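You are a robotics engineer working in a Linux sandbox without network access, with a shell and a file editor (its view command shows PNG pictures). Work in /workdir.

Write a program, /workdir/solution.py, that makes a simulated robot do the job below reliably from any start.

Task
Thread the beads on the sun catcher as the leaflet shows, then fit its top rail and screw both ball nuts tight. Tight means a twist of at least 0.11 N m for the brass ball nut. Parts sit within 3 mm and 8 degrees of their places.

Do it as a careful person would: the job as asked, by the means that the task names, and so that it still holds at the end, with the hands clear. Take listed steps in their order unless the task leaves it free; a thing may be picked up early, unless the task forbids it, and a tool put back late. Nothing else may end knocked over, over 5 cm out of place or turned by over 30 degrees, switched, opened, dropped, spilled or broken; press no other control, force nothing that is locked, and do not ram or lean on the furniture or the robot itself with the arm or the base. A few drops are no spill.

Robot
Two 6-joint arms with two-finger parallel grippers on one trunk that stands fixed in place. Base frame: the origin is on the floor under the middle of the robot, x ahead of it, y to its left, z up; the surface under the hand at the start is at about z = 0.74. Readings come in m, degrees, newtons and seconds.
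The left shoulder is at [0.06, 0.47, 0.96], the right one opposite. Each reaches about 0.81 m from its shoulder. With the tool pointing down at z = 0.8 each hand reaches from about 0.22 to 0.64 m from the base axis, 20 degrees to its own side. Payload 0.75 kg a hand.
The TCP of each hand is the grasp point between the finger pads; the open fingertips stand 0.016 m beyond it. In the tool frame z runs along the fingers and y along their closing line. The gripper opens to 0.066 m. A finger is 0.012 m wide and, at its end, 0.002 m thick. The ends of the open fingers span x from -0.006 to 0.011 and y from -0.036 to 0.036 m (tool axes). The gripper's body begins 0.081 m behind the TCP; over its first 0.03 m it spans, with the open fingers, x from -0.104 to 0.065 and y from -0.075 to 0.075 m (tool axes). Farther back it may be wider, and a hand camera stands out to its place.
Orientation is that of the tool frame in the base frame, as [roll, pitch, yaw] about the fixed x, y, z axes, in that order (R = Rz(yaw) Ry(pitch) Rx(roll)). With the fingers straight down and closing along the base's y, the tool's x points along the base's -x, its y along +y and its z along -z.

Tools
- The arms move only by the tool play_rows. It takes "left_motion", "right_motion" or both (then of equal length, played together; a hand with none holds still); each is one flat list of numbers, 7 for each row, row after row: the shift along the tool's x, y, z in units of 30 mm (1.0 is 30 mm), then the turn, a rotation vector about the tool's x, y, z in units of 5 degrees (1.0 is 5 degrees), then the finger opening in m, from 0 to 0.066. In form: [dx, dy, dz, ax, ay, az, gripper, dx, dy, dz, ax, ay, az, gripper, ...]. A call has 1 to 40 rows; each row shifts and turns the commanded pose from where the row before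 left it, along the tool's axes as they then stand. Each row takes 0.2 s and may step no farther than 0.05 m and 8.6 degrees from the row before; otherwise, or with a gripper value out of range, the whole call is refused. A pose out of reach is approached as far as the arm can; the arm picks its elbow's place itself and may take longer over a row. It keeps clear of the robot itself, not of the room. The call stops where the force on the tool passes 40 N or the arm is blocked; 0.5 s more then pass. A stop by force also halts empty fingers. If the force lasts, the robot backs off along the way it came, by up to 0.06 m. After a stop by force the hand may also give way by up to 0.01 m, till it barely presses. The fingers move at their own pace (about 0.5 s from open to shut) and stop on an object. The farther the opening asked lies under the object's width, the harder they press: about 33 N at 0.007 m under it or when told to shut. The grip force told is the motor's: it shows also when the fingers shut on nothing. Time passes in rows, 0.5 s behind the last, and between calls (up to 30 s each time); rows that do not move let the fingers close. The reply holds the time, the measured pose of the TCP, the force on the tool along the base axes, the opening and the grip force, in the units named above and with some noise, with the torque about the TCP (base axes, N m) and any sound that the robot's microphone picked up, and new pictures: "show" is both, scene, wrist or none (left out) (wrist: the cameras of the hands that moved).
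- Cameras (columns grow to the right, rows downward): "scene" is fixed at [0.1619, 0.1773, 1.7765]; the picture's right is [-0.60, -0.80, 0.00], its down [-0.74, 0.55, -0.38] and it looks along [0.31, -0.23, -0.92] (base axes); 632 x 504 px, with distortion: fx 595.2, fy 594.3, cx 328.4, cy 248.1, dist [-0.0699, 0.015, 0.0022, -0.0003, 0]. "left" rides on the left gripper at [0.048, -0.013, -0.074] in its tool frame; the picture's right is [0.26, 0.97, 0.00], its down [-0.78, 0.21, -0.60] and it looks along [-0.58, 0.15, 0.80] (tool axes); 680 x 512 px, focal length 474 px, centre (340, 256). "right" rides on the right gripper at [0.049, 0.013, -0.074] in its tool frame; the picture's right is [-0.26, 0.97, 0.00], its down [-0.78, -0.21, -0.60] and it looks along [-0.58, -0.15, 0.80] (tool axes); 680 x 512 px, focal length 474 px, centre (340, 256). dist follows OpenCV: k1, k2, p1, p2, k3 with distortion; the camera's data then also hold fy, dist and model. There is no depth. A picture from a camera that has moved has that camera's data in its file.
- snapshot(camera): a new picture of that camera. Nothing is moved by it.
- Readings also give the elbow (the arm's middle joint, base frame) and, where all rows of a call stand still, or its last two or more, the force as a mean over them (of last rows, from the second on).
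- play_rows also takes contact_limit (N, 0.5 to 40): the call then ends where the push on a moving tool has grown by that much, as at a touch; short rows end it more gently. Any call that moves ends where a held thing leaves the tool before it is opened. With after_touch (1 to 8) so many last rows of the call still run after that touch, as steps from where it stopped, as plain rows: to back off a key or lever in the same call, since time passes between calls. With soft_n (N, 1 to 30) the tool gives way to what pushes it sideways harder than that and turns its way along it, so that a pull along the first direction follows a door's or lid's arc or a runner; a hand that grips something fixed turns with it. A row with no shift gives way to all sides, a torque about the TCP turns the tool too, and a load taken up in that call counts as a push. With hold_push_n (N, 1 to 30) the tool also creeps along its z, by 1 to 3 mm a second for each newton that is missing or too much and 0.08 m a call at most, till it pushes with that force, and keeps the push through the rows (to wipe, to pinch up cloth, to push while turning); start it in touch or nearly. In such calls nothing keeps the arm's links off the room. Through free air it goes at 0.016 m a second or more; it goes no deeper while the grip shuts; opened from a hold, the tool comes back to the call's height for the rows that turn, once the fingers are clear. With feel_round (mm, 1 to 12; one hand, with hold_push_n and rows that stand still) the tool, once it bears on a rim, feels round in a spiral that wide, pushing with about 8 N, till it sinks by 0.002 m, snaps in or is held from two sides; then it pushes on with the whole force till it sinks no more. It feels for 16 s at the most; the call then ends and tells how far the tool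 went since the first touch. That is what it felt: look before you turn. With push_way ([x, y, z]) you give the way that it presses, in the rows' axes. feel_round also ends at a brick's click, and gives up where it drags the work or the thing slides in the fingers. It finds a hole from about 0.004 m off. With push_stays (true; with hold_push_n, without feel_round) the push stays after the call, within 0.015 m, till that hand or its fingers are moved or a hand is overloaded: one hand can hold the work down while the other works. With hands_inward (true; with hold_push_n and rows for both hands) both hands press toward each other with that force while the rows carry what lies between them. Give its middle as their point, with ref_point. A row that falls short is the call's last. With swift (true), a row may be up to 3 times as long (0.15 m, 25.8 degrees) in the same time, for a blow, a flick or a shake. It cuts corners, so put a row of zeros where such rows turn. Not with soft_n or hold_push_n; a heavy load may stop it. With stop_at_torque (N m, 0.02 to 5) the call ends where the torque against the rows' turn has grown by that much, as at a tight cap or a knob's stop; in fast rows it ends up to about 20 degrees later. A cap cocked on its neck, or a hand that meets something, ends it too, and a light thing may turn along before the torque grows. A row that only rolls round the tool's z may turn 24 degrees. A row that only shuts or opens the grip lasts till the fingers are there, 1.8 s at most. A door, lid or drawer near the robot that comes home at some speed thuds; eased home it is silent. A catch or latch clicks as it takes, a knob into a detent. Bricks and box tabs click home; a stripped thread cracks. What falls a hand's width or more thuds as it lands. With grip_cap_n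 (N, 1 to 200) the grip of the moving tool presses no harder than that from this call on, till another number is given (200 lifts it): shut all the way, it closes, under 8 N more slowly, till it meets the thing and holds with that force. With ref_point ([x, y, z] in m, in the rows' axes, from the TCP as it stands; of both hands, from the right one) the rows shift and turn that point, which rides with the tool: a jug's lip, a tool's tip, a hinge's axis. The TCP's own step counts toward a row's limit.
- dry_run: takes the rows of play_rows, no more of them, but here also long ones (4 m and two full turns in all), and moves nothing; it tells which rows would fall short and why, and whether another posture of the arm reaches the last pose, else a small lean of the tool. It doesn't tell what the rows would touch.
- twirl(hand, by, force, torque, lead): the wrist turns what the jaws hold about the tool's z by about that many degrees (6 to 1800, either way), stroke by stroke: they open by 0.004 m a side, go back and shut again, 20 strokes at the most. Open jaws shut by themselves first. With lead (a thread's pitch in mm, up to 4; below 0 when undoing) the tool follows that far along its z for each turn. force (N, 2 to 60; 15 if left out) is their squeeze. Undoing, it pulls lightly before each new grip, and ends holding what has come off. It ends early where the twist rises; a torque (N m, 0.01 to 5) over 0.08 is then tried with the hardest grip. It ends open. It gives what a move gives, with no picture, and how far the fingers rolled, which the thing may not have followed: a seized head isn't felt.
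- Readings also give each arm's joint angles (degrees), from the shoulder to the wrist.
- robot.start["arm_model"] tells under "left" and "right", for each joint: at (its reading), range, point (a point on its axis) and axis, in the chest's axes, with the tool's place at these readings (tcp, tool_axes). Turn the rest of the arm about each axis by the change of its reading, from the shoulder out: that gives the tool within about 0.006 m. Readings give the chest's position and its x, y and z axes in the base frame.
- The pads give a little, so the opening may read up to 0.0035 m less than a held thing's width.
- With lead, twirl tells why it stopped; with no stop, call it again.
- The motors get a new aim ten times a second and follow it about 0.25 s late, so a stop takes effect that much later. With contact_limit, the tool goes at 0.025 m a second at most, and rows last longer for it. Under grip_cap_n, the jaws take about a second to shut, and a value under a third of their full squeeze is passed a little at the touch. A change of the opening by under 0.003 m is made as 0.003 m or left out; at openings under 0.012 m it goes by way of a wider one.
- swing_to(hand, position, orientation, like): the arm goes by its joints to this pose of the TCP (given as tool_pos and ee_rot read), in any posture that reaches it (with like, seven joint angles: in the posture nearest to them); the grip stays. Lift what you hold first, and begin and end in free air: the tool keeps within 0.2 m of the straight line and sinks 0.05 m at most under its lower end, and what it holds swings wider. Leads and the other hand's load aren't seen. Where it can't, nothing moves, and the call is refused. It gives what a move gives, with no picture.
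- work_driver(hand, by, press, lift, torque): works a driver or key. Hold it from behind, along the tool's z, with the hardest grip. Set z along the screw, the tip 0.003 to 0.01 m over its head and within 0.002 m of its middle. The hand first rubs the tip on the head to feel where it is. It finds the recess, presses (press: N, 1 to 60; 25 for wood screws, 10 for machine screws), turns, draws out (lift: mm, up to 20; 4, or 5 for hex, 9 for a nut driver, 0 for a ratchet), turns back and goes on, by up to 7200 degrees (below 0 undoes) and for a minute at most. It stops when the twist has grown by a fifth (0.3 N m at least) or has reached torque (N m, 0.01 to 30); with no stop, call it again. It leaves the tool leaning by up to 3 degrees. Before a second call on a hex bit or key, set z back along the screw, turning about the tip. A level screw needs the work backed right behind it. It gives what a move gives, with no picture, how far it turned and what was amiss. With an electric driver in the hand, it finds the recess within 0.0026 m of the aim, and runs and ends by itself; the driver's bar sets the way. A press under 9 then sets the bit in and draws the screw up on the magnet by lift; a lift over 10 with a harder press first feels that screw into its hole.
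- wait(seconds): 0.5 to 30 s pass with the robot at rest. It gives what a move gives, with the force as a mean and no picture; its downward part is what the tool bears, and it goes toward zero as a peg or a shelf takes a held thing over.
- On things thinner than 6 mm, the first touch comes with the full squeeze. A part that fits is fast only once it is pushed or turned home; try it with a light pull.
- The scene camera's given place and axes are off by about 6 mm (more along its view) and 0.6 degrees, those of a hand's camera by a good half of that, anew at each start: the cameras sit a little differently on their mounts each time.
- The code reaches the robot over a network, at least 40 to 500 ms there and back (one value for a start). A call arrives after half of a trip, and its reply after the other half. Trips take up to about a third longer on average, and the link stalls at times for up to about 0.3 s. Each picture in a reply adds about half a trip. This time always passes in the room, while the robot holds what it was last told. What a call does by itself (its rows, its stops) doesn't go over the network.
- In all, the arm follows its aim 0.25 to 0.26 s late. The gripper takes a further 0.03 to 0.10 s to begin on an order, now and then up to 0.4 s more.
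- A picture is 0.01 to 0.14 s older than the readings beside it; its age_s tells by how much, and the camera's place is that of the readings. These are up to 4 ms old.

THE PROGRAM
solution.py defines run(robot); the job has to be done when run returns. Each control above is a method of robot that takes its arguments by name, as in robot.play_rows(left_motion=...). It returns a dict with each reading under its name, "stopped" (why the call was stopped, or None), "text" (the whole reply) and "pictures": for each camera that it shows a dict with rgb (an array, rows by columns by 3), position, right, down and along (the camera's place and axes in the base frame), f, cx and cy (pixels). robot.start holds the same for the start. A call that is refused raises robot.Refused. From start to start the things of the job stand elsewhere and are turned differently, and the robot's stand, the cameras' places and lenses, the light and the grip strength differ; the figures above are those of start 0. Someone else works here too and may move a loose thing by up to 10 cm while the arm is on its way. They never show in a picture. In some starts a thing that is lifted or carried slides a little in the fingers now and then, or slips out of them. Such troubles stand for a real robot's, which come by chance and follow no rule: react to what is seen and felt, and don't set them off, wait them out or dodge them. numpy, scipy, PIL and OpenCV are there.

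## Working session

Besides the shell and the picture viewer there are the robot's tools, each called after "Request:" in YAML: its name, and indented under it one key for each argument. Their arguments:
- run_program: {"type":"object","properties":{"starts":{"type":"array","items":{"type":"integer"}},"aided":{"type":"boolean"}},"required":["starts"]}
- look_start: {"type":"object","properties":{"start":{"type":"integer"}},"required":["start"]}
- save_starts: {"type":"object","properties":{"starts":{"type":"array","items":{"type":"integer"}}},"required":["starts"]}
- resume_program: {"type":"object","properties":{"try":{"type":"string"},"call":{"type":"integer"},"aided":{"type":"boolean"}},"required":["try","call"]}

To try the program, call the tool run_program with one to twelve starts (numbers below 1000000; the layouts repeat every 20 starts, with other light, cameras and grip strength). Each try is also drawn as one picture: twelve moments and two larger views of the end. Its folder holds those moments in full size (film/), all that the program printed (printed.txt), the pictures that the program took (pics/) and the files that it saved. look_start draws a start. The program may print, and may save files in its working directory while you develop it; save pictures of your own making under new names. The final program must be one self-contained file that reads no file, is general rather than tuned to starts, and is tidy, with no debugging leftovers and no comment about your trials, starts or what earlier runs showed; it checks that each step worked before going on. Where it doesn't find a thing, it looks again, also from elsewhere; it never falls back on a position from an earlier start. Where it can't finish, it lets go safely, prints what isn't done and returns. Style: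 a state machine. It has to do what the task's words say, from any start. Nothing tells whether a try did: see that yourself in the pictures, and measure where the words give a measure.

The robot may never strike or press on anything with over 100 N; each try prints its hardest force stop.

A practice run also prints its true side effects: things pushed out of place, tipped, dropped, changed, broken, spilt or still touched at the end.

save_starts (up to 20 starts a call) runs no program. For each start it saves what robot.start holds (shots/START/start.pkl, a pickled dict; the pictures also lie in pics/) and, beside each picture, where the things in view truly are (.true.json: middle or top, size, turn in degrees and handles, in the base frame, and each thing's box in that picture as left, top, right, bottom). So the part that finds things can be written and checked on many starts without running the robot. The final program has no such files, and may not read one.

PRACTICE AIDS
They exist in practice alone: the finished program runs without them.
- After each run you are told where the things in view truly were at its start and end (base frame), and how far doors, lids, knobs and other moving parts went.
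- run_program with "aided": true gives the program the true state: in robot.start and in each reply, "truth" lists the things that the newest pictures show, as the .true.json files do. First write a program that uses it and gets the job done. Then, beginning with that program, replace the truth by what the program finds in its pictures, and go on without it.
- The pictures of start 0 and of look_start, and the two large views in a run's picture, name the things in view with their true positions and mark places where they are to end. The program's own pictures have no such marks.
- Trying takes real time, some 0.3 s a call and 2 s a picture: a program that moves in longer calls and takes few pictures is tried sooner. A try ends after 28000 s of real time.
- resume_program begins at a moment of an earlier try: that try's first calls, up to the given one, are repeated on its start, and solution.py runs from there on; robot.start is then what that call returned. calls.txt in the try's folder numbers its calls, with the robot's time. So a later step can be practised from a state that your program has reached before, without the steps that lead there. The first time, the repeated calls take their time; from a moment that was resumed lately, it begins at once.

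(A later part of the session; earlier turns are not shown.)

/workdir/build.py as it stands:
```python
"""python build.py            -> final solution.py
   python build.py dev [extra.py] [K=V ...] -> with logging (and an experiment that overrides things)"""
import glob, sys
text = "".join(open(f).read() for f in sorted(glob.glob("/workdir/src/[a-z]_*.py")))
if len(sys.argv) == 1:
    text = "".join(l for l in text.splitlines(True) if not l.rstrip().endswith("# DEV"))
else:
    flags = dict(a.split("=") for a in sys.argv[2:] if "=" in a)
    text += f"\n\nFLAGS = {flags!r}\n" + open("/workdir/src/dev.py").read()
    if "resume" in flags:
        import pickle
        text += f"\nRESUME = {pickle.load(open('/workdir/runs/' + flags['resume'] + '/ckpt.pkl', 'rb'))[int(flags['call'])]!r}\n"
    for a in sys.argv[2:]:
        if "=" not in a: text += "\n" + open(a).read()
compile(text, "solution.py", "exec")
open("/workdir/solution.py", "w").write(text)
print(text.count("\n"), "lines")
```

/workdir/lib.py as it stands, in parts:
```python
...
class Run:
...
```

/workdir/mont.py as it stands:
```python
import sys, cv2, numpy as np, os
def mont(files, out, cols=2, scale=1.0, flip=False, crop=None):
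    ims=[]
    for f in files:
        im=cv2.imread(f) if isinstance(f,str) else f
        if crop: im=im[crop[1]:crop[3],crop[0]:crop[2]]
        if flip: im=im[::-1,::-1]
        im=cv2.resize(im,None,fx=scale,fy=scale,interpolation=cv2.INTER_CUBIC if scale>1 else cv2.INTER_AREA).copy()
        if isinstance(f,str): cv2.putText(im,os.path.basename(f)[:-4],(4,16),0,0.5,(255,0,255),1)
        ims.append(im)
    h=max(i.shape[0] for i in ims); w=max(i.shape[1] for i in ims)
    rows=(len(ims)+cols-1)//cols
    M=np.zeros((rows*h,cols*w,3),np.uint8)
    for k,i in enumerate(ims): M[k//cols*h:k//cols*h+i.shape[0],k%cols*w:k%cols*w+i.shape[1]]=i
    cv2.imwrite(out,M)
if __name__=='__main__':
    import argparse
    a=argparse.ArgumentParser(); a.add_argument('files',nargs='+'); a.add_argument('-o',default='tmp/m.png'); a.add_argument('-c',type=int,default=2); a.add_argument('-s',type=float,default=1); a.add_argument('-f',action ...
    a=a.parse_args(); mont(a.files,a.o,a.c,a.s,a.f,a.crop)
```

```bash
cd /workdir && ls runs | tail -8; cat ns.sh; cat t22.py; for r in $(ls runs | grep '^025'); do echo == $r; grep -E "tight" runs/$r/notes.txt | cut -c1-220; done
```

```text
023_start5
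024_start5
025_start1
025_start2
025_start3
025_start4
025_start6
025_start7
#!/bin/bash
# ns.sh RUN [from to] [pattern to drop]
awk -v a=${2:-0} -v b=${3:-99999} '{n=substr($1,2)+0; if (n>=a && n<=b) print}' /workdir/runs/$1/notes.txt | grep -v -E "${4:-hover|frame \[|held|track|state|carried}" | cut -c1-${W:-200}
from lib import *
name=sys.argv[1]; R=Run(name); arm=R.arms[1]
J={i:(c,m) for i,c,m in joint_log(R,arm)}
free=[(J[i][0][5]-J[i][1][5],R.log[i]['reply']['right_moment'][2]) for i in J if R.log[i]['stack'][-3:-1]==['run_down','roll'] or (len(R.log[i]['stack'])>3 and R.log[i]['stack'][-4]=='run_down' and R.log[i]['stack'][-3]=='roll')]
free=np.array(free); print('free lag/moment median',np.median(free,axis=0),'iqr',np.percentile(free,[25,75],axis=0).T.ravel())
cur=[];last=None
for i,e in enumerate(R.log):
    for n in e['notes']:
        if n[0]=='nut': last=n[1][2]
    if 'tighten' in e['stack'] and 'roll' in e['stack'] and i in J:
        R.at(i); cur.append((J[i][0][5]-J[i][1][5],arm.torque,arm.opening*1000,arm.load,arm.read('grasp_force'),arm.tool.p[2]*1000)); inhand=last
    elif cur and 'tighten' not in e['stack']:
        c=np.array(cur[:-1]); print(i,'hold',inhand,'z %.1f F %.0f'%(c[0,5],c[0,4]),'lag',np.round(c[:,0],1),'open',np.round(c[[0,-1],2],1),'M %.2f'%np.median(c[:,1])); cur=[]
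== 025_start1
[860 1955s] state tighten 860
[870 1970s] not tight 0.06 [ 0.09  0.02  0.02  0.03  0.03  0.01  0.   -0.04  0.09] 0.6 0.016 0.015
[904 2038s] state tighten 904
[914 2053s] not tight 0.06 [ 0.04  0.02  0.06  0.04  0.   -0.01 -0.01  0.03  0.09] 0.1 0.016 0.015
[939 2103s] state tighten 939
[949 2119s] not tight 0.06 [ 0.04  0.01  0.02  0.    0.02  0.   -0.01  0.04  0.06] 1.0 0.016 0.015
[968 2156s] state tighten 968
[978 2171s] not tight 0.06 [ 0.04  0.06  0.03  0.06  0.01 -0.01  0.01  0.05  0.07] 2.7 0.016 0.015
[985 2185s] state tighten 985
[995 2200s] not tight 0.06 [ 0.14  0.06  0.03  0.04  0.03  0.05 -0.06  0.06  0.03] 2.0 0.016 0.015
[1020 2251s] state tighten 1020
[1030 2267s] not tight 0.06 [ 0.07  0.06  0.05  0.05 -0.02  0.05 -0.01  0.02  0.09] -4.2 0.016 0.015
[1049 2304s] state tighten 1049
[1059 2319s] not tight 0.06 [ 0.07  0.07  0.05  0.05  0.05 -0.01  0.01  0.   -0.05] 0.7 0.016 0.016
[1066 2333s] state tighten 1066
[1076 2348s] not tight 0.06 [ 0.07  0.05  0.04  0.04  0.04  0.03 -0.03  0.01  0.04] 0.4 0.016 0.015
[1077 2350s] TROUBLE the nut doesn't get tight
[1119 2457s] state tighten 1119
[1129 2472s] not tight 0.06 [ 0.05  0.01  0.08  0.03 -0.03 -0.05 -0.01 -0.02  0.07] 0.4 0.016 0.015
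[1157 2528s] state tighten 1157
[1167 2543s] not tight 0.06 [ 0.07  0.06  0.01 -0.07  0.    0.02 -0.03  0.02  0.13] 0.6 0.016 0.015
[1189 2588s] state tighten 1189
[1199 2603s] not tight 0.06 [ 0.04  0.07  0.07  0.03  0.    0.01 -0.02  0.01  0.07] -0.8 0.016 0.015
[1215 2636s] state tighten 1215
[1225 2651s] not tight 0.06 [ 0.04  0.04  0.03  0.03  0.04 -0.05  0.01  0.06  0.12] 0.1 0.016 0.015
[1229 2659s] state tighten 1229
[1239 2674s] not tight 0.06 [ 0.    0.01  0.02  0.03  0.02 -0.04  0.    0.06  0.07] 0.2 0.016 0.015
[1261 2720s] state tighten 1261
[1271 2735s] not tight 0.06 [ 0.07  0.05  0.05 -0.02  0.05 -0.01  0.03  0.04  0.11] 0.5 0.016 0.015
[1281 2755s] state tighten 1281
[1291 2771s] not tight 0.06 [ 0.07  0.02  0.04 -0.01  0.    0.03 -0.04  0.    0.04] 3.2 0.016 0.015
[1316 2822s] state tighten 1316
[1326 2837s] not tight 0.06 [0.08 0.09 0.02 0.01 0.02 0.02 0.03 0.06 0.  ] 0.0 0.016 0.016
[1357 2899s] state tighten 1357
[1367 2914s] not tight 0.06 [ 0.05  0.05  0.03  0.06  0.04  0.02  0.03 -0.08  0.07] -0.1 0.016 0.015
[1380 2940s] state tighten 1380
[1390 2956s] not tight 0.06 [0.06 0.06 0.06 0.03 0.04 0.04 0.06 0.05 0.03] 0.4 0.016 0.016
[1403 2981s] state tighten 1403
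[1413 2997s] not tight 0.06 [ 0.08  0.05  0.08  0.01  0.02 -0.01  0.01 -0.05  0.02] 2.9 0.016 0.015
[1429 3029s] state tighten 1429
[1439 3044s] not tight 0.06 [ 0.07  0.08  0.04  0.02  0.02 -0.01  0.    0.03  0.07] 0.1 0.016 0.015
[1440 3046s] TROUBLE the nut doesn't get tight
[1487 3166s] state tighten 1487
[1497 3182s] not tight 0.06 [0.01 0.04 0.04 0.04 0.03 0.07 0.04 0.   0.07] -0.3 0.016 0.016
[1504 3196s] state tighten 1504
[1514 3210s] not tight 0.06 [ 0.11  0.04  0.01  0.04  0.04  0.04 -0.01 -0.07  0.07] 0.5 0.016 0.015
[1518 3218s] state tighten 1518
[1528 3233s] not tight 0.06 [ 0.09  0.08  0.04  0.05 -0.01  0.04  0.02 -0.07  0.07] 0.5 0.016 0.015
[1538 3253s] state tighten 1538
[1548 3269s] not tight 0.06 [0.05 0.09 0.03 0.01 0.01 0.   0.04 0.02 0.02] -0.6 0.016 0.015
[1564 3301s] state tighten 1564
[1574 3316s] not tight 0.06 [0.11 0.05 0.04 0.03 0.04 0.05 0.03 0.02 0.08] -0.1 0.016 0.015
[1578 3324s] state tighten 1578
[1588 3340s] not tight 0.06 [ 0.09  0.06  0.04  0.05 -0.01  0.01  0.03 -0.01  0.06] -0.4 0.016 0.015
[1604 3371s] state tighten 1604
[1614 3386s] not tight 0.06 [ 0.04  0.1   0.08  0.06  0.02  0.06  0.01 -0.05  0.05] -0.5 0.016 0.015
[1624 3406s] state tighten 1624
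[1634 3421s] not tight 0.06 [ 0.04  0.11  0.05  0.03  0.07 -0.02  0.06  0.05  0.  ] 0.3 0.016 0.016
[1644 3440s] state tighten 1644
[1654 3456s] not tight 0.06 [ 0.08  0.11  0.02  0.05  0.07  0.03  0.03  0.02 -0.03] -0.1 0.016 0.015
[1667 3482s] state tighten 1667
[1677 3497s] not tight 0.06 [ 0.06  0.09  0.05 -0.01  0.04  0.    0.02  0.01 -0.05] -0.6 0.016 0.015
[1696 3537s] state tighten 1696
[1706 3552s] not tight 0.06 [0.08 0.07 0.06 0.02 0.06 0.02 0.05 0.   0.06] -0.2 0.016 0.015
[1710 3560s] state tighten 1710
[1720 3575s] not tight 0.06 [0.05 0.13 0.05 0.05 0.05 0.06 0.04 0.08 0.06] 0.3 0.016 0.016
[1724 3583s] state tighten 1724
[1734 3598s] not tight 0.06 [ 0.08  0.08  0.07  0.05  0.06  0.   -0.01  0.01  0.02] 0.4 0.016 0.015
[1738 3606s] state tighten 1738
[1748 3622s] not tight 0.06 [0.08 0.08 0.11 0.07 0.02 0.   0.03 0.01 0.06] -0.4 0.016 0.015
[1761 3648s] state tighten 1761
[1771 3663s] not tight 0.06 [0.09 0.06 0.08 0.02 0.02 0.02 0.03 0.03 0.02] 0.5 0.016 0.016
[1778 3677s] TROUBLE the nut doesn't get tight
[1821 3786s] state tighten 1821
[1831 3802s] not tight 0.06 [ 0.1   0.12  0.08  0.07  0.03  0.02  0.   -0.01 -0.06] -0.6 0.016 0.015
[1850 3841s] state tighten 1850
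[1860 3856s] not tight 0.06 [ 0.07  0.08  0.07  0.08  0.03  0.04  0.01 -0.01 -0.03] -0.4 0.016 0.015
[1864 3864s] state tighten 1864
[1874 3879s] not tight 0.06 [ 0.07  0.11  0.07  0.1   0.02  0.    0.03  0.03 -0.01] -0.4 0.016 0.015
[1893 3918s] state tighten 1893
[1903 3933s] not tight 0.06 [ 0.04  0.11  0.1   0.05  0.04 -0.02 -0.03  0.   -0.03] 1.2 0.016 0.015
[1907 3942s] state tighten 1907
[1917 3957s] not tight 0.06 [ 0.1   0.1   0.1   0.05  0.02  0.02  0.03 -0.02 -0.04] -0.1 0.016 0.015
[1933 3990s] state tighten 1933
[1943 4005s] not tight 0.06 [ 0.06  0.09  0.06  0.05  0.06  0.02 -0.01 -0.01 -0.01] 0.2 0.016 0.015
[1947 4013s] state tighten 1947
[1957 4028s] not tight 0.06 [ 0.09  0.09  0.09  0.1   0.04  0.04  0.03 -0.01  0.04] 1.6 0.016 0.015
[1961 4036s] state tighten 1961
[1971 4051s] not tight 0.06 [ 0.11  0.1   0.07  0.07  0.1  -0.01  0.   -0.01 -0.04] -1.0 0.016 0.016
[1975 4059s] state tighten 1975
[1985 4074s] not tight 0.06 [ 0.07  0.09  0.11  0.07  0.08  0.06  0.03  0.01 -0.01] -0.1 0.016 0.016
[1989 4082s] state tighten 1989
[1999 4097s] not tight 0.06 [ 0.1   0.12  0.07  0.07  0.06  0.03  0.    0.02 -0.01] -0.6 0.016 0.015
[2015 4130s] state tighten 2015
[2025 4145s] not tight 0.06 [ 0.16  0.1   0.11  0.09  0.05  0.03 -0.01  0.07  0.  ] 0.4 0.016 0.016
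[2032 4160s] state tighten 2032
[2042 4175s] not tight 0.06 [0.12 0.06 0.08 0.06 0.02 0.04 0.03 0.01 0.02] -0.3 0.016 0.016
[2046 4182s] state tighten 2046
[2056 4198s] not tight 0.06 [0.12 0.1  0.08 0.05 0.05 0.   0.01 0.03 0.03] 0.0 0.016 0.016
[2063 4212s] state tighten 2063
[2073 4227s] not tight 0.06 [ 0.13  0.13  0.09  0.1   0.07  0.02  0.04 -0.03 -0.01] 1.7 0.016 0.016
[2083 4248s] state tighten 2083
[2093 4264s] not tight 0.06 [ 0.07  0.1   0.08  0.06  0.05  0.05 -0.01 -0.01 -0.02] 0.1 0.016 0.016
[2097 4272s] state tighten 2097
[2107 4288s] not tight 0.06 [ 0.14  0.07  0.08  0.1   0.08  0.05 -0.05  0.02 -0.01] 0.6 0.016 0.016
[2108 4289s] TROUBLE the nut doesn't get tight
[2151 4405s] state tighten 2151
[2161 4420s] not tight 0.06 [ 0.13  0.12  0.07  0.08  0.06  0.   -0.02 -0.03 -0.01] 3.2 0.016 0.016
[2177 4451s] state tighten 2177
[2187 4467s] not tight 0.06 [ 0.12  0.12  0.06  0.09  0.06  0.04  0.01 -0.06 -0.04] 0.0 0.016 0.015
[2191 4475s] state tighten 2191
[2201 4491s] not tight 0.06 [ 0.12  0.1   0.09  0.08 -0.03  0.01  0.06  0.05  0.04] 0.0 0.016 0.016
[2211 4512s] state tighten 2211
[2221 4527s] not tight 0.06 [ 0.09  0.11  0.06  0.07  0.04  0.01 -0.03 -0.01  0.03] -0.2 0.016 0.016
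[2225 4536s] state tighten 2225
[2235 4551s] not tight 0.06 [0.1  0.12 0.11 0.07 0.07 0.02 0.03 0.   0.07] 0.2 0.016 0.016
[2239 4559s] state tighten 2239
[2249 4575s] not tight 0.06 [0.12 0.1  0.07 0.09 0.07 0.04 0.03 0.04 0.03] -0.6 0.016 0.016
[2256 4590s] state tighten 2256
[2266 4605s] not tight 0.06 [ 0.15  0.08  0.1   0.05  0.06  0.07  0.05  0.   -0.01] -0.5 0.016 0.016
[2270 4614s] state tighten 2270
[2280 4629s] not tight 0.06 [0.14 0.1  0.12 0.07 0.03 0.05 0.02 0.02 0.01] -0.7 0.016 0.016
[2296 4660s] state tighten 2296
[2306 4676s] not tight 0.06 [ 0.17  0.13  0.13  0.06  0.08  0.04  0.01  0.01 -0.01] 0.6 0.016 0.016
[2313 4690s] state tighten 2313
[2323 4704s] not tight 0.06 [ 0.14  0.13  0.11  0.11  0.07  0.06  0.05  0.03 -0.01] -0.1 0.016 0.016
[2327 4713s] state tighten 2327
[2337 4728s] not tight 0.06 [0.14 0.16 0.11 0.09 0.08 0.04 0.04 0.07 0.06] 0.0 0.016 0.016
[2347 4748s] state tighten 2347
[2357 4763s] not tight 0.06 [ 0.13  0.12  0.14  0.11  0.06  0.08  0.06  0.   -0.01] 0.6 0.016 0.016
[2364 4777s] state tighten 2364
[2374 4793s] not tight 0.06 [0.08 0.12 0.09 0.1  0.07 0.03 0.05 0.05 0.01] -0.5 0.016 0.016
[2378 4801s] state tighten 2378
[2388 4817s] not tight 0.06 [0.1  0.1  0.14 0.07 0.06 0.02 0.08 0.03 0.02] 0.0 0.016 0.016
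[2395 4831s] state tighten 2395
[2405 4846s] not tight 0.06 [ 0.13  0.12  0.09  0.08  0.1   0.06  0.05  0.   -0.03] 0.9 0.016 0.016
[2412 4860s] state tighten 2412
[2422 4875s] not tight 0.06 [ 0.13  0.13  0.11  0.07  0.09  0.05  0.01  0.01 -0.03] 0.7 0.016 0.016
[2426 4884s] state tighten 2426
[2436 4899s] not tight 0.06 [ 0.13  0.13  0.11  0.08  0.07  0.06  0.04  0.   -0.01] -0.7 0.016 0.016
[2440 4907s] state tighten 2440
[2450 4922s] not tight 0.06 [0.14 0.13 0.14 0.13 0.12 0.07 0.04 0.03 0.02] 0.5 0.016 0.016
[2454 4930s] state tighten 2454
[2464 4945s] not tight 0.06 [0.14 0.15 0.11 0.09 0.11 0.07 0.06 0.03 0.01] -0.8 0.016 0.016
[2465 4947s] TROUBLE the nut doesn't get tight
[2513 5068s] state tighten 2513
[2523 5083s] not tight 0.06 [ 0.13  0.12  0.15  0.1   0.12  0.07  0.05 -0.03 -0.02] 0.4 0.016 0.016
[2527 5091s] state tighten 2527
[2537 5106s] not tight 0.06 [0.14 0.11 0.13 0.1  0.09 0.03 0.07 0.04 0.04] -0.2 0.016 0.016
[2541 5114s] state tighten 2541
[2551 5129s] not tight 0.06 [0.16 0.13 0.11 0.11 0.08 0.07 0.03 0.04 0.05] 0.1 0.016 0.016
[2558 5144s] state tighten 2558
[2568 5159s] not tight 0.06 [0.15 0.13 0.14 0.14 0.09 0.09 0.07 0.04 0.04] 1.4 0.016 0.016
[2572 5168s] state tighten 2572
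[2582 5182s] not tight 0.06 [0.14 0.1  0.11 0.1  0.13 0.05 0.05 0.05 0.02] -0.1 0.016 0.016
[2586 5190s] state tighten 2586
[2596 5206s] not tight 0.06 [0.13 0.14 0.18 0.11 0.1  0.01 0.06 0.02 0.01] 0.4 0.016 0.016
[2600 5214s] state tighten 2600
[2610 5229s] not tight 0.06 [0.17 0.1  0.13 0.09 0.08 0.09 0.07 0.02 0.03] 0.1 0.016 0.016
[2614 5237s] state tighten 2614
[2624 5253s] not tight 0.06 [0.17 0.13 0.17 0.11 0.1  0.12 0.04 0.08 0.06] -0.3 0.016 0.016
[2628 5261s] state tighten 2628
[2638 5276s] not tight 0.06 [ 0.13  0.17  0.12  0.09  0.1   0.04 -0.1   0.05  0.03] 0.0 0.016 0.016
[2642 5284s] state tighten 2642
[2652 5299s] not tight 0.06 [0.15 0.14 0.16 0.11 0.08 0.07 0.07 0.07 0.1 ] 0.5 0.016 0.016
[2656 5307s] state tighten 2656
[2666 5323s] not tight 0.06 [0.18 0.14 0.14 0.15 0.08 0.09 0.03 0.05 0.04] 0.3 0.016 0.016
[2670 5331s] state tighten 2670
[2680 5346s] not tight 0.06 [0.19 0.11 0.12 0.16 0.13 0.06 0.1  0.07 0.03] 0.0 0.016 0.016
[2684 5355s] state tighten 2684
[2694 5370s] not tight 0.06 [0.18 0.17 0.18 0.13 0.11 0.09 0.08 0.08 0.06] 0.2 0.015 0.016
[2713 5408s] state tighten 2713
[2718 5416s] tight 0.06 [0.16 0.21 0.2  0.19] -0.8 0.015 0.016
[2807 5640s] state tighten 2807
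[2815 5652s] tight 0.06 [0.14 0.1  0.11 0.14 0.14 0.21 0.18] 0.0 0.015 0.015
== 025_start2
[1189 2446s] state tighten 1189
[1199 2459s] not tight 0.06 [ 0.04  0.04  0.01  0.01  0.03  0.01 -0.05  0.04  0.1 ] 0.7 0.016 0.015
[1215 2487s] state tighten 1215
[1225 2500s] not tight 0.06 [ 0.01  0.02  0.    0.   -0.01  0.02  0.02  0.    0.07] 0.0 0.016 0.016
[1247 2537s] state tighten 1247
[1257 2549s] not tight 0.06 [ 0.04  0.01  0.   -0.02  0.03 -0.04  0.01 -0.04  0.05] -0.2 0.016 0.015
[1282 2592s] state tighten 1282
[1292 2605s] not tight 0.06 [ 0.09  0.03  0.02  0.02 -0.05  0.    0.   -0.01  0.05] 0.0 0.016 0.015
[1308 2633s] state tighten 1308
[1318 2645s] not tight 0.06 [ 0.05  0.07  0.01  0.02 -0.01  0.    0.01 -0.01  0.09] 0.2 0.016 0.015
[1343 2687s] state tighten 1343
[1353 2700s] not tight 0.06 [ 0.06  0.04  0.   -0.03 -0.03 -0.03  0.03 -0.03  0.02] -0.6 0.016 0.015
[1354 2701s] TROUBLE the nut doesn't get tight
[1405 2807s] state tighten 1405
[1415 2819s] not tight 0.06 [ 0.05  0.    0.05  0.   -0.04  0.02 -0.01 -0.01  0.06] -0.3 0.016 0.015
[1436 2857s] state tighten 1436
[1446 2869s] not tight 0.06 [ 0.04  0.    0.01  0.05 -0.01 -0.04  0.02 -0.08 -0.02] -0.1 0.016 0.015
[1471 2911s] state tighten 1471
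[1481 2924s] not tight 0.06 [ 0.04  0.07  0.06  0.03  0.02  0.    0.   -0.04  0.06] 0.0 0.016 0.015
[1500 2956s] state tighten 1500
[1510 2969s] not tight 0.06 [ 0.07  0.04  0.02  0.    0.04 -0.01 -0.01  0.04 -0.04] 2.6 0.016 0.016
[1532 3006s] state tighten 1532
[1542 3019s] not tight 0.06 [ 0.08  0.04  0.02  0.02 -0.03  0.    0.01 -0.03  0.07] -0.2 0.016 0.015
[1564 3056s] state tighten 1564
[1574 3068s] not tight 0.06 [ 0.06  0.04  0.02 -0.03 -0.01  0.   -0.05 -0.04  0.04] -0.1 0.016 0.015
[1590 3096s] state tighten 1590
[1600 3108s] not tight 0.06 [ 0.07  0.05  0.04  0.01 -0.01 -0.01  0.    0.    0.05] 0.1 0.016 0.016
[1622 3148s] state tighten 1622
[1632 3160s] not tight 0.06 [ 0.05  0.03 -0.01  0.02 -0.01  0.02 -0.07  0.02  0.09] 1.0 0.016 0.015
[1654 3197s] state tighten 1654
[1664 3209s] not tight 0.06 [ 0.03 -0.01  0.02  0.01 -0.07  0.   -0.05 -0.02  0.09] 0.0 0.016 0.015
[1683 3242s] state tighten 1683
[1693 3254s] not tight 0.06 [0.11 0.08 0.02 0.04 0.01 0.01 0.03 0.02 0.  ] -1.2 0.016 0.016
[1694 3255s] TROUBLE the nut doesn't get tight
[1734 3342s] state tighten 1734
[1744 3355s] not tight 0.06 [ 0.02  0.03  0.01  0.05  0.   -0.02  0.    0.   -0.03] 0.8 0.016 0.016
[1769 3399s] state tighten 1769
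[1779 3412s] not tight 0.06 [ 0.04  0.04  0.01  0.03  0.01 -0.03 -0.07  0.    0.02] 0.5 0.016 0.015
[1801 3449s] state tighten 1801
[1811 3462s] not tight 0.06 [ 0.07  0.07  0.01 -0.01 -0.01  0.01 -0.02  0.01 -0.02] 1.1 0.016 0.015
[1827 3489s] state tighten 1827
[1837 3501s] not tight 0.06 [ 0.03  0.    0.02  0.05  0.03 -0.03  0.01 -0.04 -0.01] 0.5 0.016 0.015
[1859 3541s] state tighten 1859
[1869 3554s] not tight 0.06 [ 0.09  0.05  0.07 -0.01 -0.01 -0.02 -0.02  0.03 -0.02] 0.5 0.016 0.016
[1897 3601s] state tighten 1897
[1907 3613s] not tight 0.06 [0.08 0.02 0.05 0.02 0.01 0.03 0.   0.01 0.04] -1.0 0.016 0.016
[1929 3650s] state tighten 1929
[1939 3662s] not tight 0.06 [ 0.08  0.05  0.05  0.   -0.04 -0.01 -0.03 -0.04 -0.03] -0.1 0.016 0.016
[2009 3800s] state tighten 2009
[2019 3812s] not tight 0.06 [ 0.04  0.02  0.04  0.03 -0.01 -0.02  0.01 -0.02 -0.02] 0.1 0.016 0.016
[2047 3862s] state tighten 2047
[2057 3875s] not tight 0.06 [ 0.05  0.08  0.04  0.02  0.02  0.01 -0.03 -0.01 -0.07] 0.1 0.016 0.016
[2076 3907s] state tighten 2076
[2086 3920s] not tight 0.06 [ 0.06  0.04  0.05  0.02  0.04 -0.02  0.04 -0.04  0.02] 0.6 0.016 0.016
[2090 3927s] state tighten 2090
[2100 3939s] not tight 0.06 [ 0.1   0.06  0.03  0.05 -0.01  0.03  0.01 -0.03 -0.09] 0.3 0.016 0.016
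[2119 3972s] state tighten 2119
[2129 3984s] not tight 0.06 [ 0.07  0.06  0.02  0.05  0.03  0.   -0.02 -0.05 -0.03] 0.5 0.016 0.016
[2151 4024s] state tighten 2151
[2161 4036s] not tight 0.06 [ 0.06  0.04  0.05  0.06  0.02  0.04  0.   -0.02  0.02] 0.4 0.016 0.016
[2171 4053s] state tighten 2171
[2181 4066s] not tight 0.06 [ 0.06  0.09  0.06  0.03  0.02 -0.02  0.03  0.03  0.05] -0.2 0.016 0.016
[2209 4114s] state tighten 2209
[2219 4126s] not tight 0.06 [ 0.06  0.06  0.06 -0.02  0.04  0.04  0.01  0.03  0.  ] 1.1 0.016 0.016
[2223 4133s] state tighten 2223
[2233 4146s] not tight 0.06 [ 0.08  0.08  0.04  0.   -0.01 -0.01  0.03  0.    0.  ] 0.1 0.016 0.016
[2252 4180s] state tighten 2252
[2262 4193s] not tight 0.06 [0.09 0.08 0.06 0.03 0.04 0.03 0.03 0.   0.  ] 2.1 0.016 0.016
[2281 4226s] state tighten 2281
[2291 4238s] not tight 0.06 [ 0.11  0.08  0.06  0.07  0.01  0.03  0.01  0.03 -0.02] -0.5 0.016 0.016
[2304 4260s] TROUBLE the nut doesn't get tight
[2345 4350s] state tighten 2345
[2355 4363s] not tight 0.06 [ 0.1   0.09  0.05  0.04  0.02  0.03  0.    0.04 -0.01] -0.2 0.016 0.016
[2374 4395s] state tighten 2374
[2384 4407s] not tight 0.06 [ 0.08  0.12  0.07  0.03  0.07  0.02  0.04  0.03 -0.02] 0.5 0.016 0.016
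[2391 4418s] state tighten 2391
[2401 4431s] not tight 0.06 [ 0.09  0.09  0.06  0.06  0.02  0.04 -0.01  0.01  0.  ] 1.6 0.016 0.016
[2405 4437s] state tighten 2405
[2415 4450s] not tight 0.06 [ 0.11  0.11  0.06  0.04  0.06  0.04  0.    0.   -0.06] 4.7 0.016 0.016
[2419 4456s] state tighten 2419
[2429 4469s] not tight 0.06 [ 0.09  0.06  0.08  0.07  0.03  0.05  0.03  0.01 -0.02] 1.8 0.016 0.016
[2439 4486s] state tighten 2439
[2449 4498s] not tight 0.06 [ 0.09  0.06  0.09  0.05  0.01  0.03  0.02 -0.01  0.  ] 1.1 0.016 0.016
[2465 4526s] state tighten 2465
[2475 4538s] not tight 0.06 [ 0.12  0.09  0.06  0.07  0.05  0.05  0.01  0.03 -0.02] -0.5 0.016 0.016
[2479 4544s] state tighten 2479
[2489 4557s] not tight 0.06 [ 0.11  0.1   0.13  0.07  0.06  0.01  0.03  0.02 -0.04] -0.4 0.016 0.016
[2493 4565s] state tighten 2493
[2503 4577s] not tight 0.06 [0.11 0.1  0.1  0.06 0.03 0.03 0.07 0.03 0.03] -0.8 0.016 0.016
[2507 4583s] state tighten 2507
[2517 4596s] not tight 0.06 [0.12 0.12 0.07 0.07 0.05 0.05 0.05 0.02 0.02] 0.0 0.016 0.016
[2521 4603s] state tighten 2521
[2531 4615s] not tight 0.06 [0.08 0.11 0.08 0.08 0.1  0.07 0.05 0.03 0.02] 0.9 0.016 0.016
[2544 4637s] state tighten 2544
[2554 4650s] not tight 0.06 [0.1  0.07 0.13 0.08 0.01 0.07 0.09 0.06 0.  ] 0.2 0.016 0.016
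[2558 4658s] state tighten 2558
[2568 4671s] not tight 0.06 [0.11 0.12 0.07 0.1  0.07 0.09 0.08 0.04 0.03] 0.8 0.016 0.016
[2575 4683s] state tighten 2575
[2585 4695s] not tight 0.06 [0.13 0.15 0.09 0.09 0.09 0.04 0.06 0.07 0.02] -0.1 0.016 0.016
[2598 4716s] state tighten 2598
[2608 4729s] not tight 0.06 [0.17 0.16 0.12 0.11 0.08 0.05 0.06 0.05 0.03] 1.2 0.016 0.016
[2612 4736s] state tighten 2612
[2622 4748s] not tight 0.06 [0.18 0.17 0.12 0.12 0.15 0.07 0.11 0.09 0.06] 0.1 0.016 0.016
[2644 4787s] state tighten 2644
[2654 4800s] not tight 0.06 [0.2  0.19 0.11 0.11 0.13 0.13 0.09 0.04 0.03] 1.4 0.015 0.016
[2670 4828s] state tighten 2670
[2680 4840s] not tight 0.06 [0.18 0.18 0.16 0.13 0.12 0.08 0.1  0.07 0.05] 0.2 0.015 0.016
[2681 4841s] TROUBLE the nut doesn't get tight
[2721 4930s] state tighten 2721
[2731 4942s] not tight 0.06 [0.08 0.09 0.1  0.11 0.09 0.08 0.11 0.02 0.07] 0.1 0.016 0.016
[2744 4964s] state tighten 2744
[2754 4977s] not tight 0.06 [0.2  0.2  0.16 0.12 0.09 0.11 0.1  0.12 0.08] 0.9 0.015 0.016
[2758 4984s] state tighten 2758
[2768 4997s] not tight 0.06 [0.15 0.17 0.12 0.09 0.12 0.13 0.13 0.02 0.07] 0.7 0.015 0.016
[2772 5004s] state tighten 2772
[2777 5011s] tight 0.06 [0.17 0.2  0.19 0.17] 0.2 0.015 0.016
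[2869 5217s] state tighten 2869
[2879 5230s] not tight 0.06 [0.07 0.05 0.06 0.06 0.02 0.   0.01 0.01 0.  ] 1.5 0.016 0.016
[2898 5262s] state tighten 2898
[2908 5275s] not tight 0.06 [ 0.13  0.07  0.08  0.07  0.06  0.05 -0.01 -0.04 -0.01] 0.4 0.016 0.016
[2912 5282s] state tighten 2912
[2922 5294s] not tight 0.06 [ 0.1   0.08  0.06  0.04  0.03  0.02  0.01  0.02 -0.01] 1.0 0.016 0.016
[2947 5337s] state tighten 2947
[2957 5350s] not tight 0.06 [0.06 0.08 0.08 0.08 0.08 0.05 0.06 0.04 0.  ] 0.0 0.016 0.016
[2961 5357s] state tighten 2961
[2971 5369s] not tight 0.06 [0.1  0.03 0.1  0.11 0.03 0.07 0.02 0.01 0.04] 0.2 0.016 0.016
[2978 5381s] state tighten 2978
[2988 5393s] not tight 0.06 [0.1  0.12 0.08 0.09 0.06 0.03 0.07 0.05 0.02] -2.4 0.016 0.016
[2992 5401s] state tighten 2992
[3002 5413s] not tight 0.06 [0.15 0.1  0.11 0.09 0.05 0.07 0.04 0.06 0.04] -0.3 0.016 0.016
[3006 5420s] state tighten 3006
[3016 5433s] not tight 0.06 [0.11 0.11 0.17 0.09 0.07 0.04 0.05 0.03 0.03] 0.2 0.016 0.016
[3020 5440s] state tighten 3020
[3030 5453s] not tight 0.06 [0.13 0.13 0.12 0.14 0.1  0.11 0.09 0.04 0.01] 2.2 0.016 0.016
[3031 5454s] TROUBLE the nut doesn't get tight
[3076 5551s] state tighten 3076
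[3086 5564s] not tight 0.06 [0.12 0.17 0.14 0.08 0.06 0.09 0.09 0.04 0.06] 0.3 0.015 0.016
[3090 5571s] state tighten 3090
[3095 5578s] tight 0.06 [0.17 0.2  0.16 0.14] 0.5 0.015 0.016
== 025_start3
[757 1538s] state tighten 757
[763 1546s] tight 0.045 [0.09 0.12 0.17 0.18 0.18] 0.5 0.016 0.016
[855 1753s] state tighten 855
[862 1762s] tight 0.05 [0.04 0.1  0.16 0.12 0.18 0.24] 2.0 0.016 0.016
== 025_start4
[886 1683s] state tighten 886
[896 1694s] not tight 0.045 [ 0.04  0.1   0.06  0.07  0.1   0.04  0.04  0.03 -0.02] 0.4 0.016 0.016
[906 1709s] state tighten 906
[916 1720s] not tight 0.045 [0.14 0.17 0.1  0.1  0.12 0.07 0.1  0.04 0.01] 0.7 0.016 0.016
[920 1726s] state tighten 920
[930 1737s] not tight 0.045 [0.15 0.17 0.15 0.17 0.12 0.1  0.09 0.06 0.03] 1.2 0.016 0.016
[940 1752s] state tighten 940
[950 1763s] not tight 0.045 [0.18 0.16 0.14 0.18 0.12 0.16 0.1  0.1  0.04] -0.4 0.016 0.016
[954 1769s] state tighten 954
[959 1775s] tight 0.045 [0.24 0.17 0.2  0.18] 0.1 0.016 0.016
[1115 2086s] state tighten 1115
[1120 2092s] tight 0.05 [0.17 0.24 0.16 0.23] 2.6 0.016 0.016
== 025_start6
[982 1977s] state tighten 982
[988 1985s] tight 0.05 [0.13 0.13 0.18 0.17 0.16] 2.3 0.016 0.015
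[1245 2515s] state tighten 1245
[1251 2522s] tight 0.06 [0.08 0.06 0.16 0.19 0.16] 0.0 0.015 0.015
== 025_start7
[831 1758s] state tighten 831
[837 1766s] tight 0.045 [0.17 0.12 0.15 0.17 0.23] -0.7 0.015 0.015
[940 1996s] state tighten 940
[950 2010s] not tight 0.05 [0.09 0.1  0.17 0.14 0.12 0.1  0.1  0.13 0.08] 0.9 0.016 0.016
[966 2037s] state tighten 966
[971 2044s] tight 0.05 [0.21 0.24 0.32 0.29] 0.3 0.015 0.015
```

```bash
cd /workdir && cp solution.py tmp/solution_dev025.py && python build.py && wc solution.py; cat lib.py | head -80; cat > t25.py <<'E'
from lib import *
name=sys.argv[1]; R=Run(name); arm=R.arms[1]
a,b=int(sys.argv[2]),int(sys.argv[3])
for i,e in enumerate(R.log):
    if not a<=i<=b: continue
    t=e['reply'].get('truth')
    if t and i==a+int(sys.argv[4]): 
        for x in t: print(x)
E
python t25.py 025_start1 850 900 2 | head -30; sed -n 1,12p runs/025_start1/printed.txt
```

```text
2110 lines
  2110  12614 102851 solution.py
import glob, pickle, os, sys, time
for _f in sorted(glob.glob('/workdir/src/[a-z]_*.py')): exec(compile(open(_f).read(), _f, 'exec'))
from mont import mont
VERBOSE=[False]
def note(tag,*what,**data):
    if VERBOSE[0]: print(tag,*what)
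np.set_printoptions(suppress=True, linewidth=200, precision=2)
class FakeRobot:
    Refused = KeyError
    def __init__(self, start): self.start = start
def overlay(view, items, scale=2, crop=None):
    im = cv2.resize(view.rgb[..., ::-1], None, fx=scale, fy=scale, interpolation=cv2.INTER_CUBIC).copy()
    bl = cv2.resize(view.blocked, None, fx=scale, fy=scale, interpolation=cv2.INTER_NEAREST)
    cv2.drawContours(im, cv2.findContours(bl, cv2.RETR_LIST, cv2.CHAIN_APPROX_NONE)[0], -1, (0, 0, 200), 1)
    for shape, pose in items:
        o = outline_of(view, shape, pose, 4)
        if not len(o.piece): continue
        e, w = find_edges(view, shape, o, 2.5)
        for u, ee, ww in zip(o.pixels, e, w):
            cv2.circle(im, tuple(int(v) for v in ((u + .5) * scale - .5) * 4), 5, (0, 255, 0) if ww > 0 and length(u - ee) < 1.3 else (255, 0, 255), -1, cv2.LINE_AA, 2)
    if crop is not None:
        (x, y), r = crop; x = int(np.clip(x, r, 680 - r)); y = int(np.clip(y, r, 512 - r))
        im = im[(y - r) * scale:(y + r) * scale, (x - r) * scale:(x + r) * scale]
    return im[::-1, ::-1]
class Run:
    def __init__(self, name):
        self.dir = sorted(glob.glob(f'/workdir/runs/{name}'))[-1]
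        self.log = pickle.load(open(self.dir + '/log.pkl', 'rb'))
        self.link = Link(FakeRobot(self.log[0].get('first', self.log[0]['reply'])))
        self.arms = [Arm(self.link, 'left'), Arm(self.link, 'right')]
        self.cal = Calibration(self.arms)
    def at(self, i, state=None):
        self.link.reply = r = self.log[i]['reply']
        st = self.log[i if state is None else state].get('state')
        if st:
            for a in self.arms: a.errors = st['errors'][a.side]
            self.cal.place = st['place']
        return r
    def view(self, i, state=None, side=None):
        r = dict(self.at(i, state)); side = side or [k for k in r['pictures'] if k != 'scene'][0]
        r['pictures'] = {side: dict(r['pictures'][side], rgb=cv2.imread(self.file(i, side))[..., ::-1])}
        self.link.reply = r
        return self.arms[side == 'right'].look()
    def file(self, i, side):
        return sorted(glob.glob(f'{self.dir}/pics/*_{side}.png'), key=lambda f: int(os.path.basename(f).split('_')[0]))[sum(side in e['reply']['pictures'] for e in self.log[:i])]
    def noted(self, tag):
        return [(i, n[1], n[2]) for i, e in enumerate(self.log) for n in e['notes'] if n[0] == tag]
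def unplain(x): return Pose(x[1], x[2])
def joint_log(R, arm):
    """per call: (index, commanded joints, measured joints)"""
    out = []; R.at(0); cmd = arm.reading
    for i, e in enumerate(R.log):
        R.at(i)
        if e['control'] == 'swing_to' and e['args']['hand'] == arm.side:
            cmd = Pose(np.array(e['args']['position']), Rotation.from_euler('xyz', e['args']['orientation'], True).as_matrix())
        elif e['args'].get(arm.side + '_motion'):
            for row in np.reshape(e['args'][arm.side + '_motion'], (-1, 7)):
                cmd = Pose(cmd.out(row[:3] * .03), cmd.R @ turn(row[3:6] * 5))
            if e['reply']['stopped']: cmd = arm.reading
        else: continue
        out.append((i, arm.linkage.inverse(cmd), arm.joints))
    return out
def torques(arm):
    q = arm.joints; P = arm.linkage.forward(q); F = np.array(arm.read('contact_force')); M = np.array(arm.read('moment'))
    t = []
    for k in range(6):
        s = P.step_to(arm.linkage.forward(q + np.eye(6)[k] * .01)) / np.radians(.01)
        t.append(np.radians(s[:3]) @ M + s[3:] * MM @ F)
    return np.array(t)
def load_job(name, call=None):
    import io
    R = Run(name); C = pickle.load(open(R.dir + '/ckpt.pkl', 'rb'))
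    call = max(k for k in C if call is None or k <= call)
    class U(pickle.Unpickler):
        def persistent_load(self, k): return R.link if k == "link" else globals()[k]
    job = Job.__new__(Job); job.__dict__.update(U(io.BytesIO(C[call][1])).load())
    for part in job.room.loose + job.room.mounted: part.__init__(part.kind, part.pose)
    job.calibration.shape = job.room.frame_shape(job.room.mounted)
    R.link.reply = R.log[min(call, len(R.log) - 1)]['reply']
    return R, job, C[call][0]
{'name': 'sun catcher frame', 'centre': [0.377, -0.053, 0.812], 'size': [0.22, 0.07, 0.144], 'yaw': 144.0, 'tilt': 0, 'foot_top_z': [0.74, 0.884]}
{'name': 'big blue round bead', 'centre': [0.345, -0.029, 0.772], 'size': [0.023, 0.023, 0.02], 'yaw': 131.0, 'tilt': 0, 'foot_top_z': [0.762, 0.782]}
{'name': 'big green bicone bead', 'centre': [0.345, -0.029, 0.792], 'size': [0.024, 0.024, 0.02], 'yaw': 19.0, 'tilt': 0, 'foot_top_z': [0.782, 0.802]}
{'name': 'big yellow round bead', 'centre': [0.409, -0.076, 0.812], 'size': [0.023, 0.023, 0.02], 'yaw': -74.0, 'tilt': 0, 'foot_top_z': [0.802, 0.822]}
{'name': 'big red barrel bead', 'centre': [0.345, -0.03, 0.832], 'size': [0.02, 0.02, 0.02], 'yaw': 30.0, 'tilt': 0, 'foot_top_z': [0.822, 0.842]}
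{'name': 'big purple bicone bead', 'centre': [0.344, -0.03, 0.852], 'size': [0.024, 0.024, 0.02], 'yaw': -171.0, 'tilt': 0, 'foot_top_z': [0.842, 0.862]}
{'name': 'big green bicone bead', 'centre': [0.409, -0.076, 0.792], 'size': [0.024, 0.024, 0.02], 'yaw': 98.0, 'tilt': 0, 'foot_top_z': [0.782, 0.802]}
{'name': 'big yellow round bead', 'centre': [0.377, -0.053, 0.792], 'size': [0.023, 0.023, 0.02], 'yaw': -94.0, 'tilt': 0, 'foot_top_z': [0.782, 0.802]}
{'name': 'big orange round bead', 'centre': [0.377, -0.053, 0.812], 'size': [0.027, 0.027, 0.02], 'yaw': 37.0, 'tilt': 0, 'foot_top_z': [0.802, 0.822]}
{'name': 'big blue round bead', 'centre': [0.408, -0.076, 0.772], 'size': [0.023, 0.023, 0.02], 'yaw': 14.0, 'tilt': 0, 'foot_top_z': [0.762, 0.782]}
{'name': 'big red barrel bead', 'centre': [0.376, -0.053, 0.852], 'size': [0.02, 0.02, 0.02], 'yaw': -140.0, 'tilt': 0, 'foot_top_z': [0.842, 0.862]}
{'name': 'big blue round bead', 'centre': [0.376, -0.053, 0.832], 'size': [0.023, 0.023, 0.02], 'yaw': -162.0, 'tilt': 0, 'foot_top_z': [0.822, 0.842]}
{'name': 'big green bicone bead', 'centre': [0.377, -0.053, 0.772], 'size': [0.024, 0.024, 0.02], 'yaw': -30.0, 'tilt': 0, 'foot_top_z': [0.762, 0.782]}
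{'name': 'big yellow round bead', 'centre': [0.345, -0.03, 0.812], 'size': [0.023, 0.023, 0.02], 'yaw': -95.0, 'tilt': 0, 'foot_top_z': [0.802, 0.822]}
{'name': 'big red barrel bead', 'centre': [0.409, -0.076, 0.832], 'size': [0.02, 0.02, 0.02], 'yaw': 17.0, 'tilt': 0, 'foot_top_z': [0.822, 0.842]}
{'name': 'big purple bicone bead', 'centre': [0.409, -0.076, 0.852], 'size': [0.024, 0.024, 0.02], 'yaw': -62.0, 'tilt': 0, 'foot_top_z': [0.842, 0.862]}
Setback: the nut doesn't get tight.
Setback: the nut doesn't get tight.
Setback: the nut doesn't get tight.
Setback: the nut doesn't get tight.
Setback: the nut doesn't get tight.
The nut at 88 mm took a twist of 0.20 N m.
The nut at -88 mm took a twist of 0.18 N m.
The sun catcher is assembled.
cpu 274 calls 2823
```

```bash
cd /workdir && W=230 ./ns.sh 025_start1 770 915 "hover|frame \[|held|track|carried"
```

```text
[770 1732s] state run_down 770
[772 1738s] stroke None -85.613 [0.13, -0.07, 0.06] 2.6 0.017
[773 1740s] stroke None -25.661 [0.05, -0.04, 0.07] -0.2 0.017
[774 1742s] stroke None 34.395 [-0.1, 0.05, 0.02] 6.2 0.017
[775 1744s] stroke None 94.260 [0.04, -0.05, 0.11] 1.9 0.017
[775 1744s] state wind_back 775
[776 1746s] nut [-0.51 -0.04  4.9 ] in tool [0.8  0.17 7.45] [44. 33.  0.  0.] [70 43  0  0]
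[777 1750s] nut [0.22 0.03 4.9 ] in tool [ 0.07 -1.35  5.35] [35. 35.  0.  0.] [68 45  0  0]
[780 1756s] nut [ 0.15 -0.02  4.9 ] in tool [ 0.15 -0.87  8.33] [33. 34.  0.  0.] [67 43  0  0]
[781 1757s] state run_down 781
[783 1762s] stroke None -84.981 [0.12, -0.02, 0.07] -0.2 0.017
[784 1764s] stroke None -25.074 [0.06, -0.09, 0.06] -0.5 0.017
[785 1767s] stroke None 35.331 [0.02, 0.07, 0.01] 1.7 0.016
[786 1769s] stroke None 94.967 [-0.03, -0.05, 0.07] 1.4 0.016
[786 1769s] state wind_back 786
[787 1771s] nut [-1.13 -0.5   4.2 ] in tool [0.09 0.08 7.8 ] [39. 33.  0.  0.] [67 43  0  0]
[788 1774s] nut [-0.32 -0.56  4.2 ] in tool [-0.26 -0.27  7.53] [34. 32.  0.  0.] [64 44  0  0]
[789 1776s] state run_down 789
[791 1781s] stroke None -85.176 [0.14, -0.07, 0.02] 0.2 0.016
[792 1783s] stroke None -25.325 [-0.07, 0.05, 0.08] -0.1 0.016
[793 1786s] stroke None 34.950 [0.06, 0.08, 0.1] -0.3 0.016
[794 1788s] stroke None 94.513 [0.0, 0.05, 0.05] 0.6 0.016
[794 1788s] state wind_back 794
[795 1790s] nut [-1.42 -0.62  3.5 ] in tool [-0.5  -0.01  7.3 ] [38. 29.  0.  0.] [67 43  0  0]
[796 1793s] nut [-1.3  -0.36  3.5 ] in tool [-0.2  -0.29  9.7 ] [41. 30.  0.  0.] [66 42  0  0]
[797 1795s] state run_down 797
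[799 1799s] stroke None -84.757 [0.01, 0.01, 0.04] 2.5 0.017
[800 1802s] stroke None -24.980 [-0.03, 0.06, 0.09] 3.8 0.017
[801 1804s] stroke None 35.215 [0.08, -0.03, 0.06] -0.5 0.017
[802 1806s] stroke None 95.395 [-0.1, 0.06, 0.02] 2.7 0.017
[802 1806s] state wind_back 802
[803 1808s] nut [-1.85 -0.59  2.8 ] in tool [-0.54  0.23 10.  ] [39. 32.  0.  0.] [65 42  0  0]
[804 1811s] nut [-1.08 -0.5   2.8 ] in tool [ 0.98 -0.81  7.3 ] [41. 37.  0.  0.] [68 43  0  0]
[805 1813s] state run_down 805
[807 1818s] stroke None -85.330 [0.05, 0.03, 0.05] -0.9 0.017
[808 1820s] stroke None -25.127 [0.08, -0.08, 0.03] 0.3 0.017
[809 1822s] stroke None 34.576 [0.17, -0.03, 0.07] -0.1 0.017
[810 1824s] stroke None 94.749 [0.02, -0.06, 0.02] -0.3 0.017
[810 1824s] state wind_back 810
[811 1826s] nut [-2.49 -1.47  2.1 ] in tool [ 0.42 -1.08  8.81] [46. 32.  0.  0.] [67 43  0  0]
[812 1830s] nut [-2.16 -1.27  2.1 ] in tool [-1.55  0.16  9.13] [31. 27.  0.  0.] [64 42  0  0]
[815 1836s] nut [-2.   -1.02  2.1 ] in tool [ 0.33 -0.28  5.27] [37. 34.  0.  0.] [68 45  0  0]
[818 1841s] nut [-1.48 -0.78  2.1 ] in tool [ 1.21 -0.47  8.25] [36. 31.  0.  0.] [65 43  0  0]
[819 1843s] state run_down 819
[821 1849s] stroke None -85.128 [-0.06, 0.03, 0.05] 0.3 0.017
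[822 1853s] stroke None -25.268 [-0.1, 0.04, 0.06] 0.4 0.017
[823 1856s] stroke None 35.082 [0.03, 0.05, 0.07] 1.2 0.016
[824 1860s] stroke None 94.799 [-0.06, 0.03, 0.06] 0.3 0.016
[824 1860s] state wind_back 824
[825 1862s] nut [-2.52 -0.79  1.4 ] in tool [ 0.49 -0.04  8.49] [37. 31.  0.  0.] [68 43  0  0]
[826 1866s] nut [-1.92 -0.88  1.4 ] in tool [ 0.22 -0.02  9.99] [36. 25.  0.  0.] [68 42  0  0]
[827 1868s] state run_down 827
[829 1875s] stroke None -85.143 [-0.07, 0.11, 0.05] -0.2 0.017
[830 1879s] stroke None -25.393 [0.06, -0.09, 0.05] -3.7 0.017
[831 1882s] stroke None 34.377 [-0.11, 0.05, 0.07] 0.4 0.017
[832 1886s] stroke None 94.724 [-0.17, 0.07, 0.06] 4.8 0.017
[832 1886s] state wind_back 832
[833 1888s] nut [-3.41 -2.07  0.7 ] in tool [-0.27 -1.32 10.72] [29. 32.  0.  0.] [65 42  0  0]
[834 1892s] nut [-2.96 -2.02  0.7 ] in tool [-0.79  1.04 11.93] [32. 31.  0.  0.] [67 41  0  0]
[837 1898s] nut [-3.36 -1.99  0.7 ] in tool [-0.72 -0.04  9.42] [35. 29.  0.  0.] [65 42  0  0]
[838 1900s] state run_down 838
[840 1907s] stroke None -84.889 [-0.03, -0.04, 0.06] 3.9 0.017
[841 1910s] stroke None -24.977 [-0.06, -0.03, 0.07] 0.4 0.017
[842 1914s] stroke None 35.118 [0.07, -0.04, 0.1] -0.4 0.017
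[843 1917s] stroke None 95.229 [0.11, -0.14, 0.07] 0.3 0.017
[843 1917s] state wind_back 843
[844 1919s] nut [-4.52 -3.48  0.  ] in tool [-0.53 -0.39  8.3 ] [37. 31.  0.  0.] [65 43  0  0]
[845 1923s] nut [-4.19 -3.22  0.  ] in tool [-1.04  1.19  9.44] [25. 30.  0.  0.] [66 42  0  0]
[848 1929s] nut [-3.94 -3.19  0.  ] in tool [ 1.72 -0.11  5.94] [39. 35.  0.  0.] [70 44  0  0]
[851 1935s] nut [-3.95 -3.09  0.  ] in tool [-0.19  0.86  8.72] [30. 29.  0.  0.] [67 43  0  0]
[852 1936s] state run_down 852
[854 1942s] stopped stopped in row 6 (right hand): the torque grew by the amount asked; the commanded pose is now the measured one
[854 1942s] stroke stopped in row 6 (right hand): the torque grew by the amount -121.496 [0.04, -0.03, -0.12] -0.5 0.017
[854 1942s] state wind_back 854
[855 1944s] nut [-4.04 -3.33  0.  ] in tool [ 0.46 -0.93  8.57] [31. 30.  0.  0.] [70 42  0  0]
[857 1949s] nut [-4.04 -3.11  0.  ] in tool [ 0.46 -0.48  7.69] [32. 31.  0.  0.] [68 43  0  0]
[860 1955s] nut [-4.03 -2.7   0.  ] in tool [ 1.5  -1.13  5.64] [37. 31.  0.  0.] [70 44  0  0]
[860 1955s] state tighten 860
[870 1970s] not tight 0.06 [ 0.09  0.02  0.02  0.03  0.03  0.01  0.   -0.04  0.09] 0.6 0.016 0.015
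[871 1972s] state wind_back 871
[872 1974s] nut [-5.03 -3.85  0.  ] in tool [0.77 0.46 5.58] [33. 30.  0.  0.] [69 44  0  0]
[874 1978s] nut [-5.07 -3.77  0.  ] in tool [ 0.73 -0.16  4.06] [43. 35.  0.  0.] [68 45  0  0]
[877 1984s] nut [-5.1  -3.91  0.  ] in tool [0.75 0.04 7.56] [33. 27.  0.  0.] [68 43  0  0]
[878 1986s] state run_down 878
[880 1990s] stopped stopped in row 6 (right hand): the torque grew by the amount asked; the commanded pose is now the measured one
[880 1990s] stroke stopped in row 6 (right hand): the torque grew by the amount -125.898 [-0.04, -0.05, -0.12] 0.5 0.016
[880 1990s] state wind_back 880
[881 1992s] nut [-5.34 -3.94  0.  ] in tool [ 0.73 -0.79  7.03] [36. 28.  0.  0.] [69 43  0  0]
[883 1997s] nut [-5.35 -3.51  0.  ] in tool [ 0.84 -0.38  3.76] [30. 33.  0.  0.] [68 46  0  0]
[886 2003s] nut [-5.58 -3.74  0.  ] in tool [ 0.74 -0.13  6.85] [34. 30.  0.  0.] [67 44  0  0]
[889 2009s] nut [-5.73 -3.68  0.  ] in tool [ 1.72 -0.93  3.62] [38. 32.  0.  0.] [69 46  0  0]
[892 2015s] nut [-5.54 -3.8   0.  ] in tool [ 3.73 -1.94  2.8 ] [38. 34.  0.  0.] [71 46  0  0]
[895 2021s] nut [-5.31 -3.78  0.  ] in tool [ 2.88 -0.12  7.09] [36. 35.  0.  0.] [72 44  0  0]
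[898 2026s] nut [-5.44 -3.65  0.  ] in tool [2.96 0.92 6.72] [38. 31.  0.  0.] [71 43  0  0]
[901 2032s] nut [-5.35 -3.69  0.  ] in tool [2.09 1.4  6.68] [36. 30.  0.  0.] [71 43  0  0]
[904 2038s] nut [-5.49 -3.6   0.  ] in tool [3.32 0.65 4.52] [27. 31.  0.  0.] [74 45  0  0]
[904 2038s] state tighten 904
[914 2053s] not tight 0.06 [ 0.04  0.02  0.06  0.04  0.   -0.01 -0.01  0.03  0.09] 0.1 0.016 0.015
[915 2055s] state wind_back 915
```

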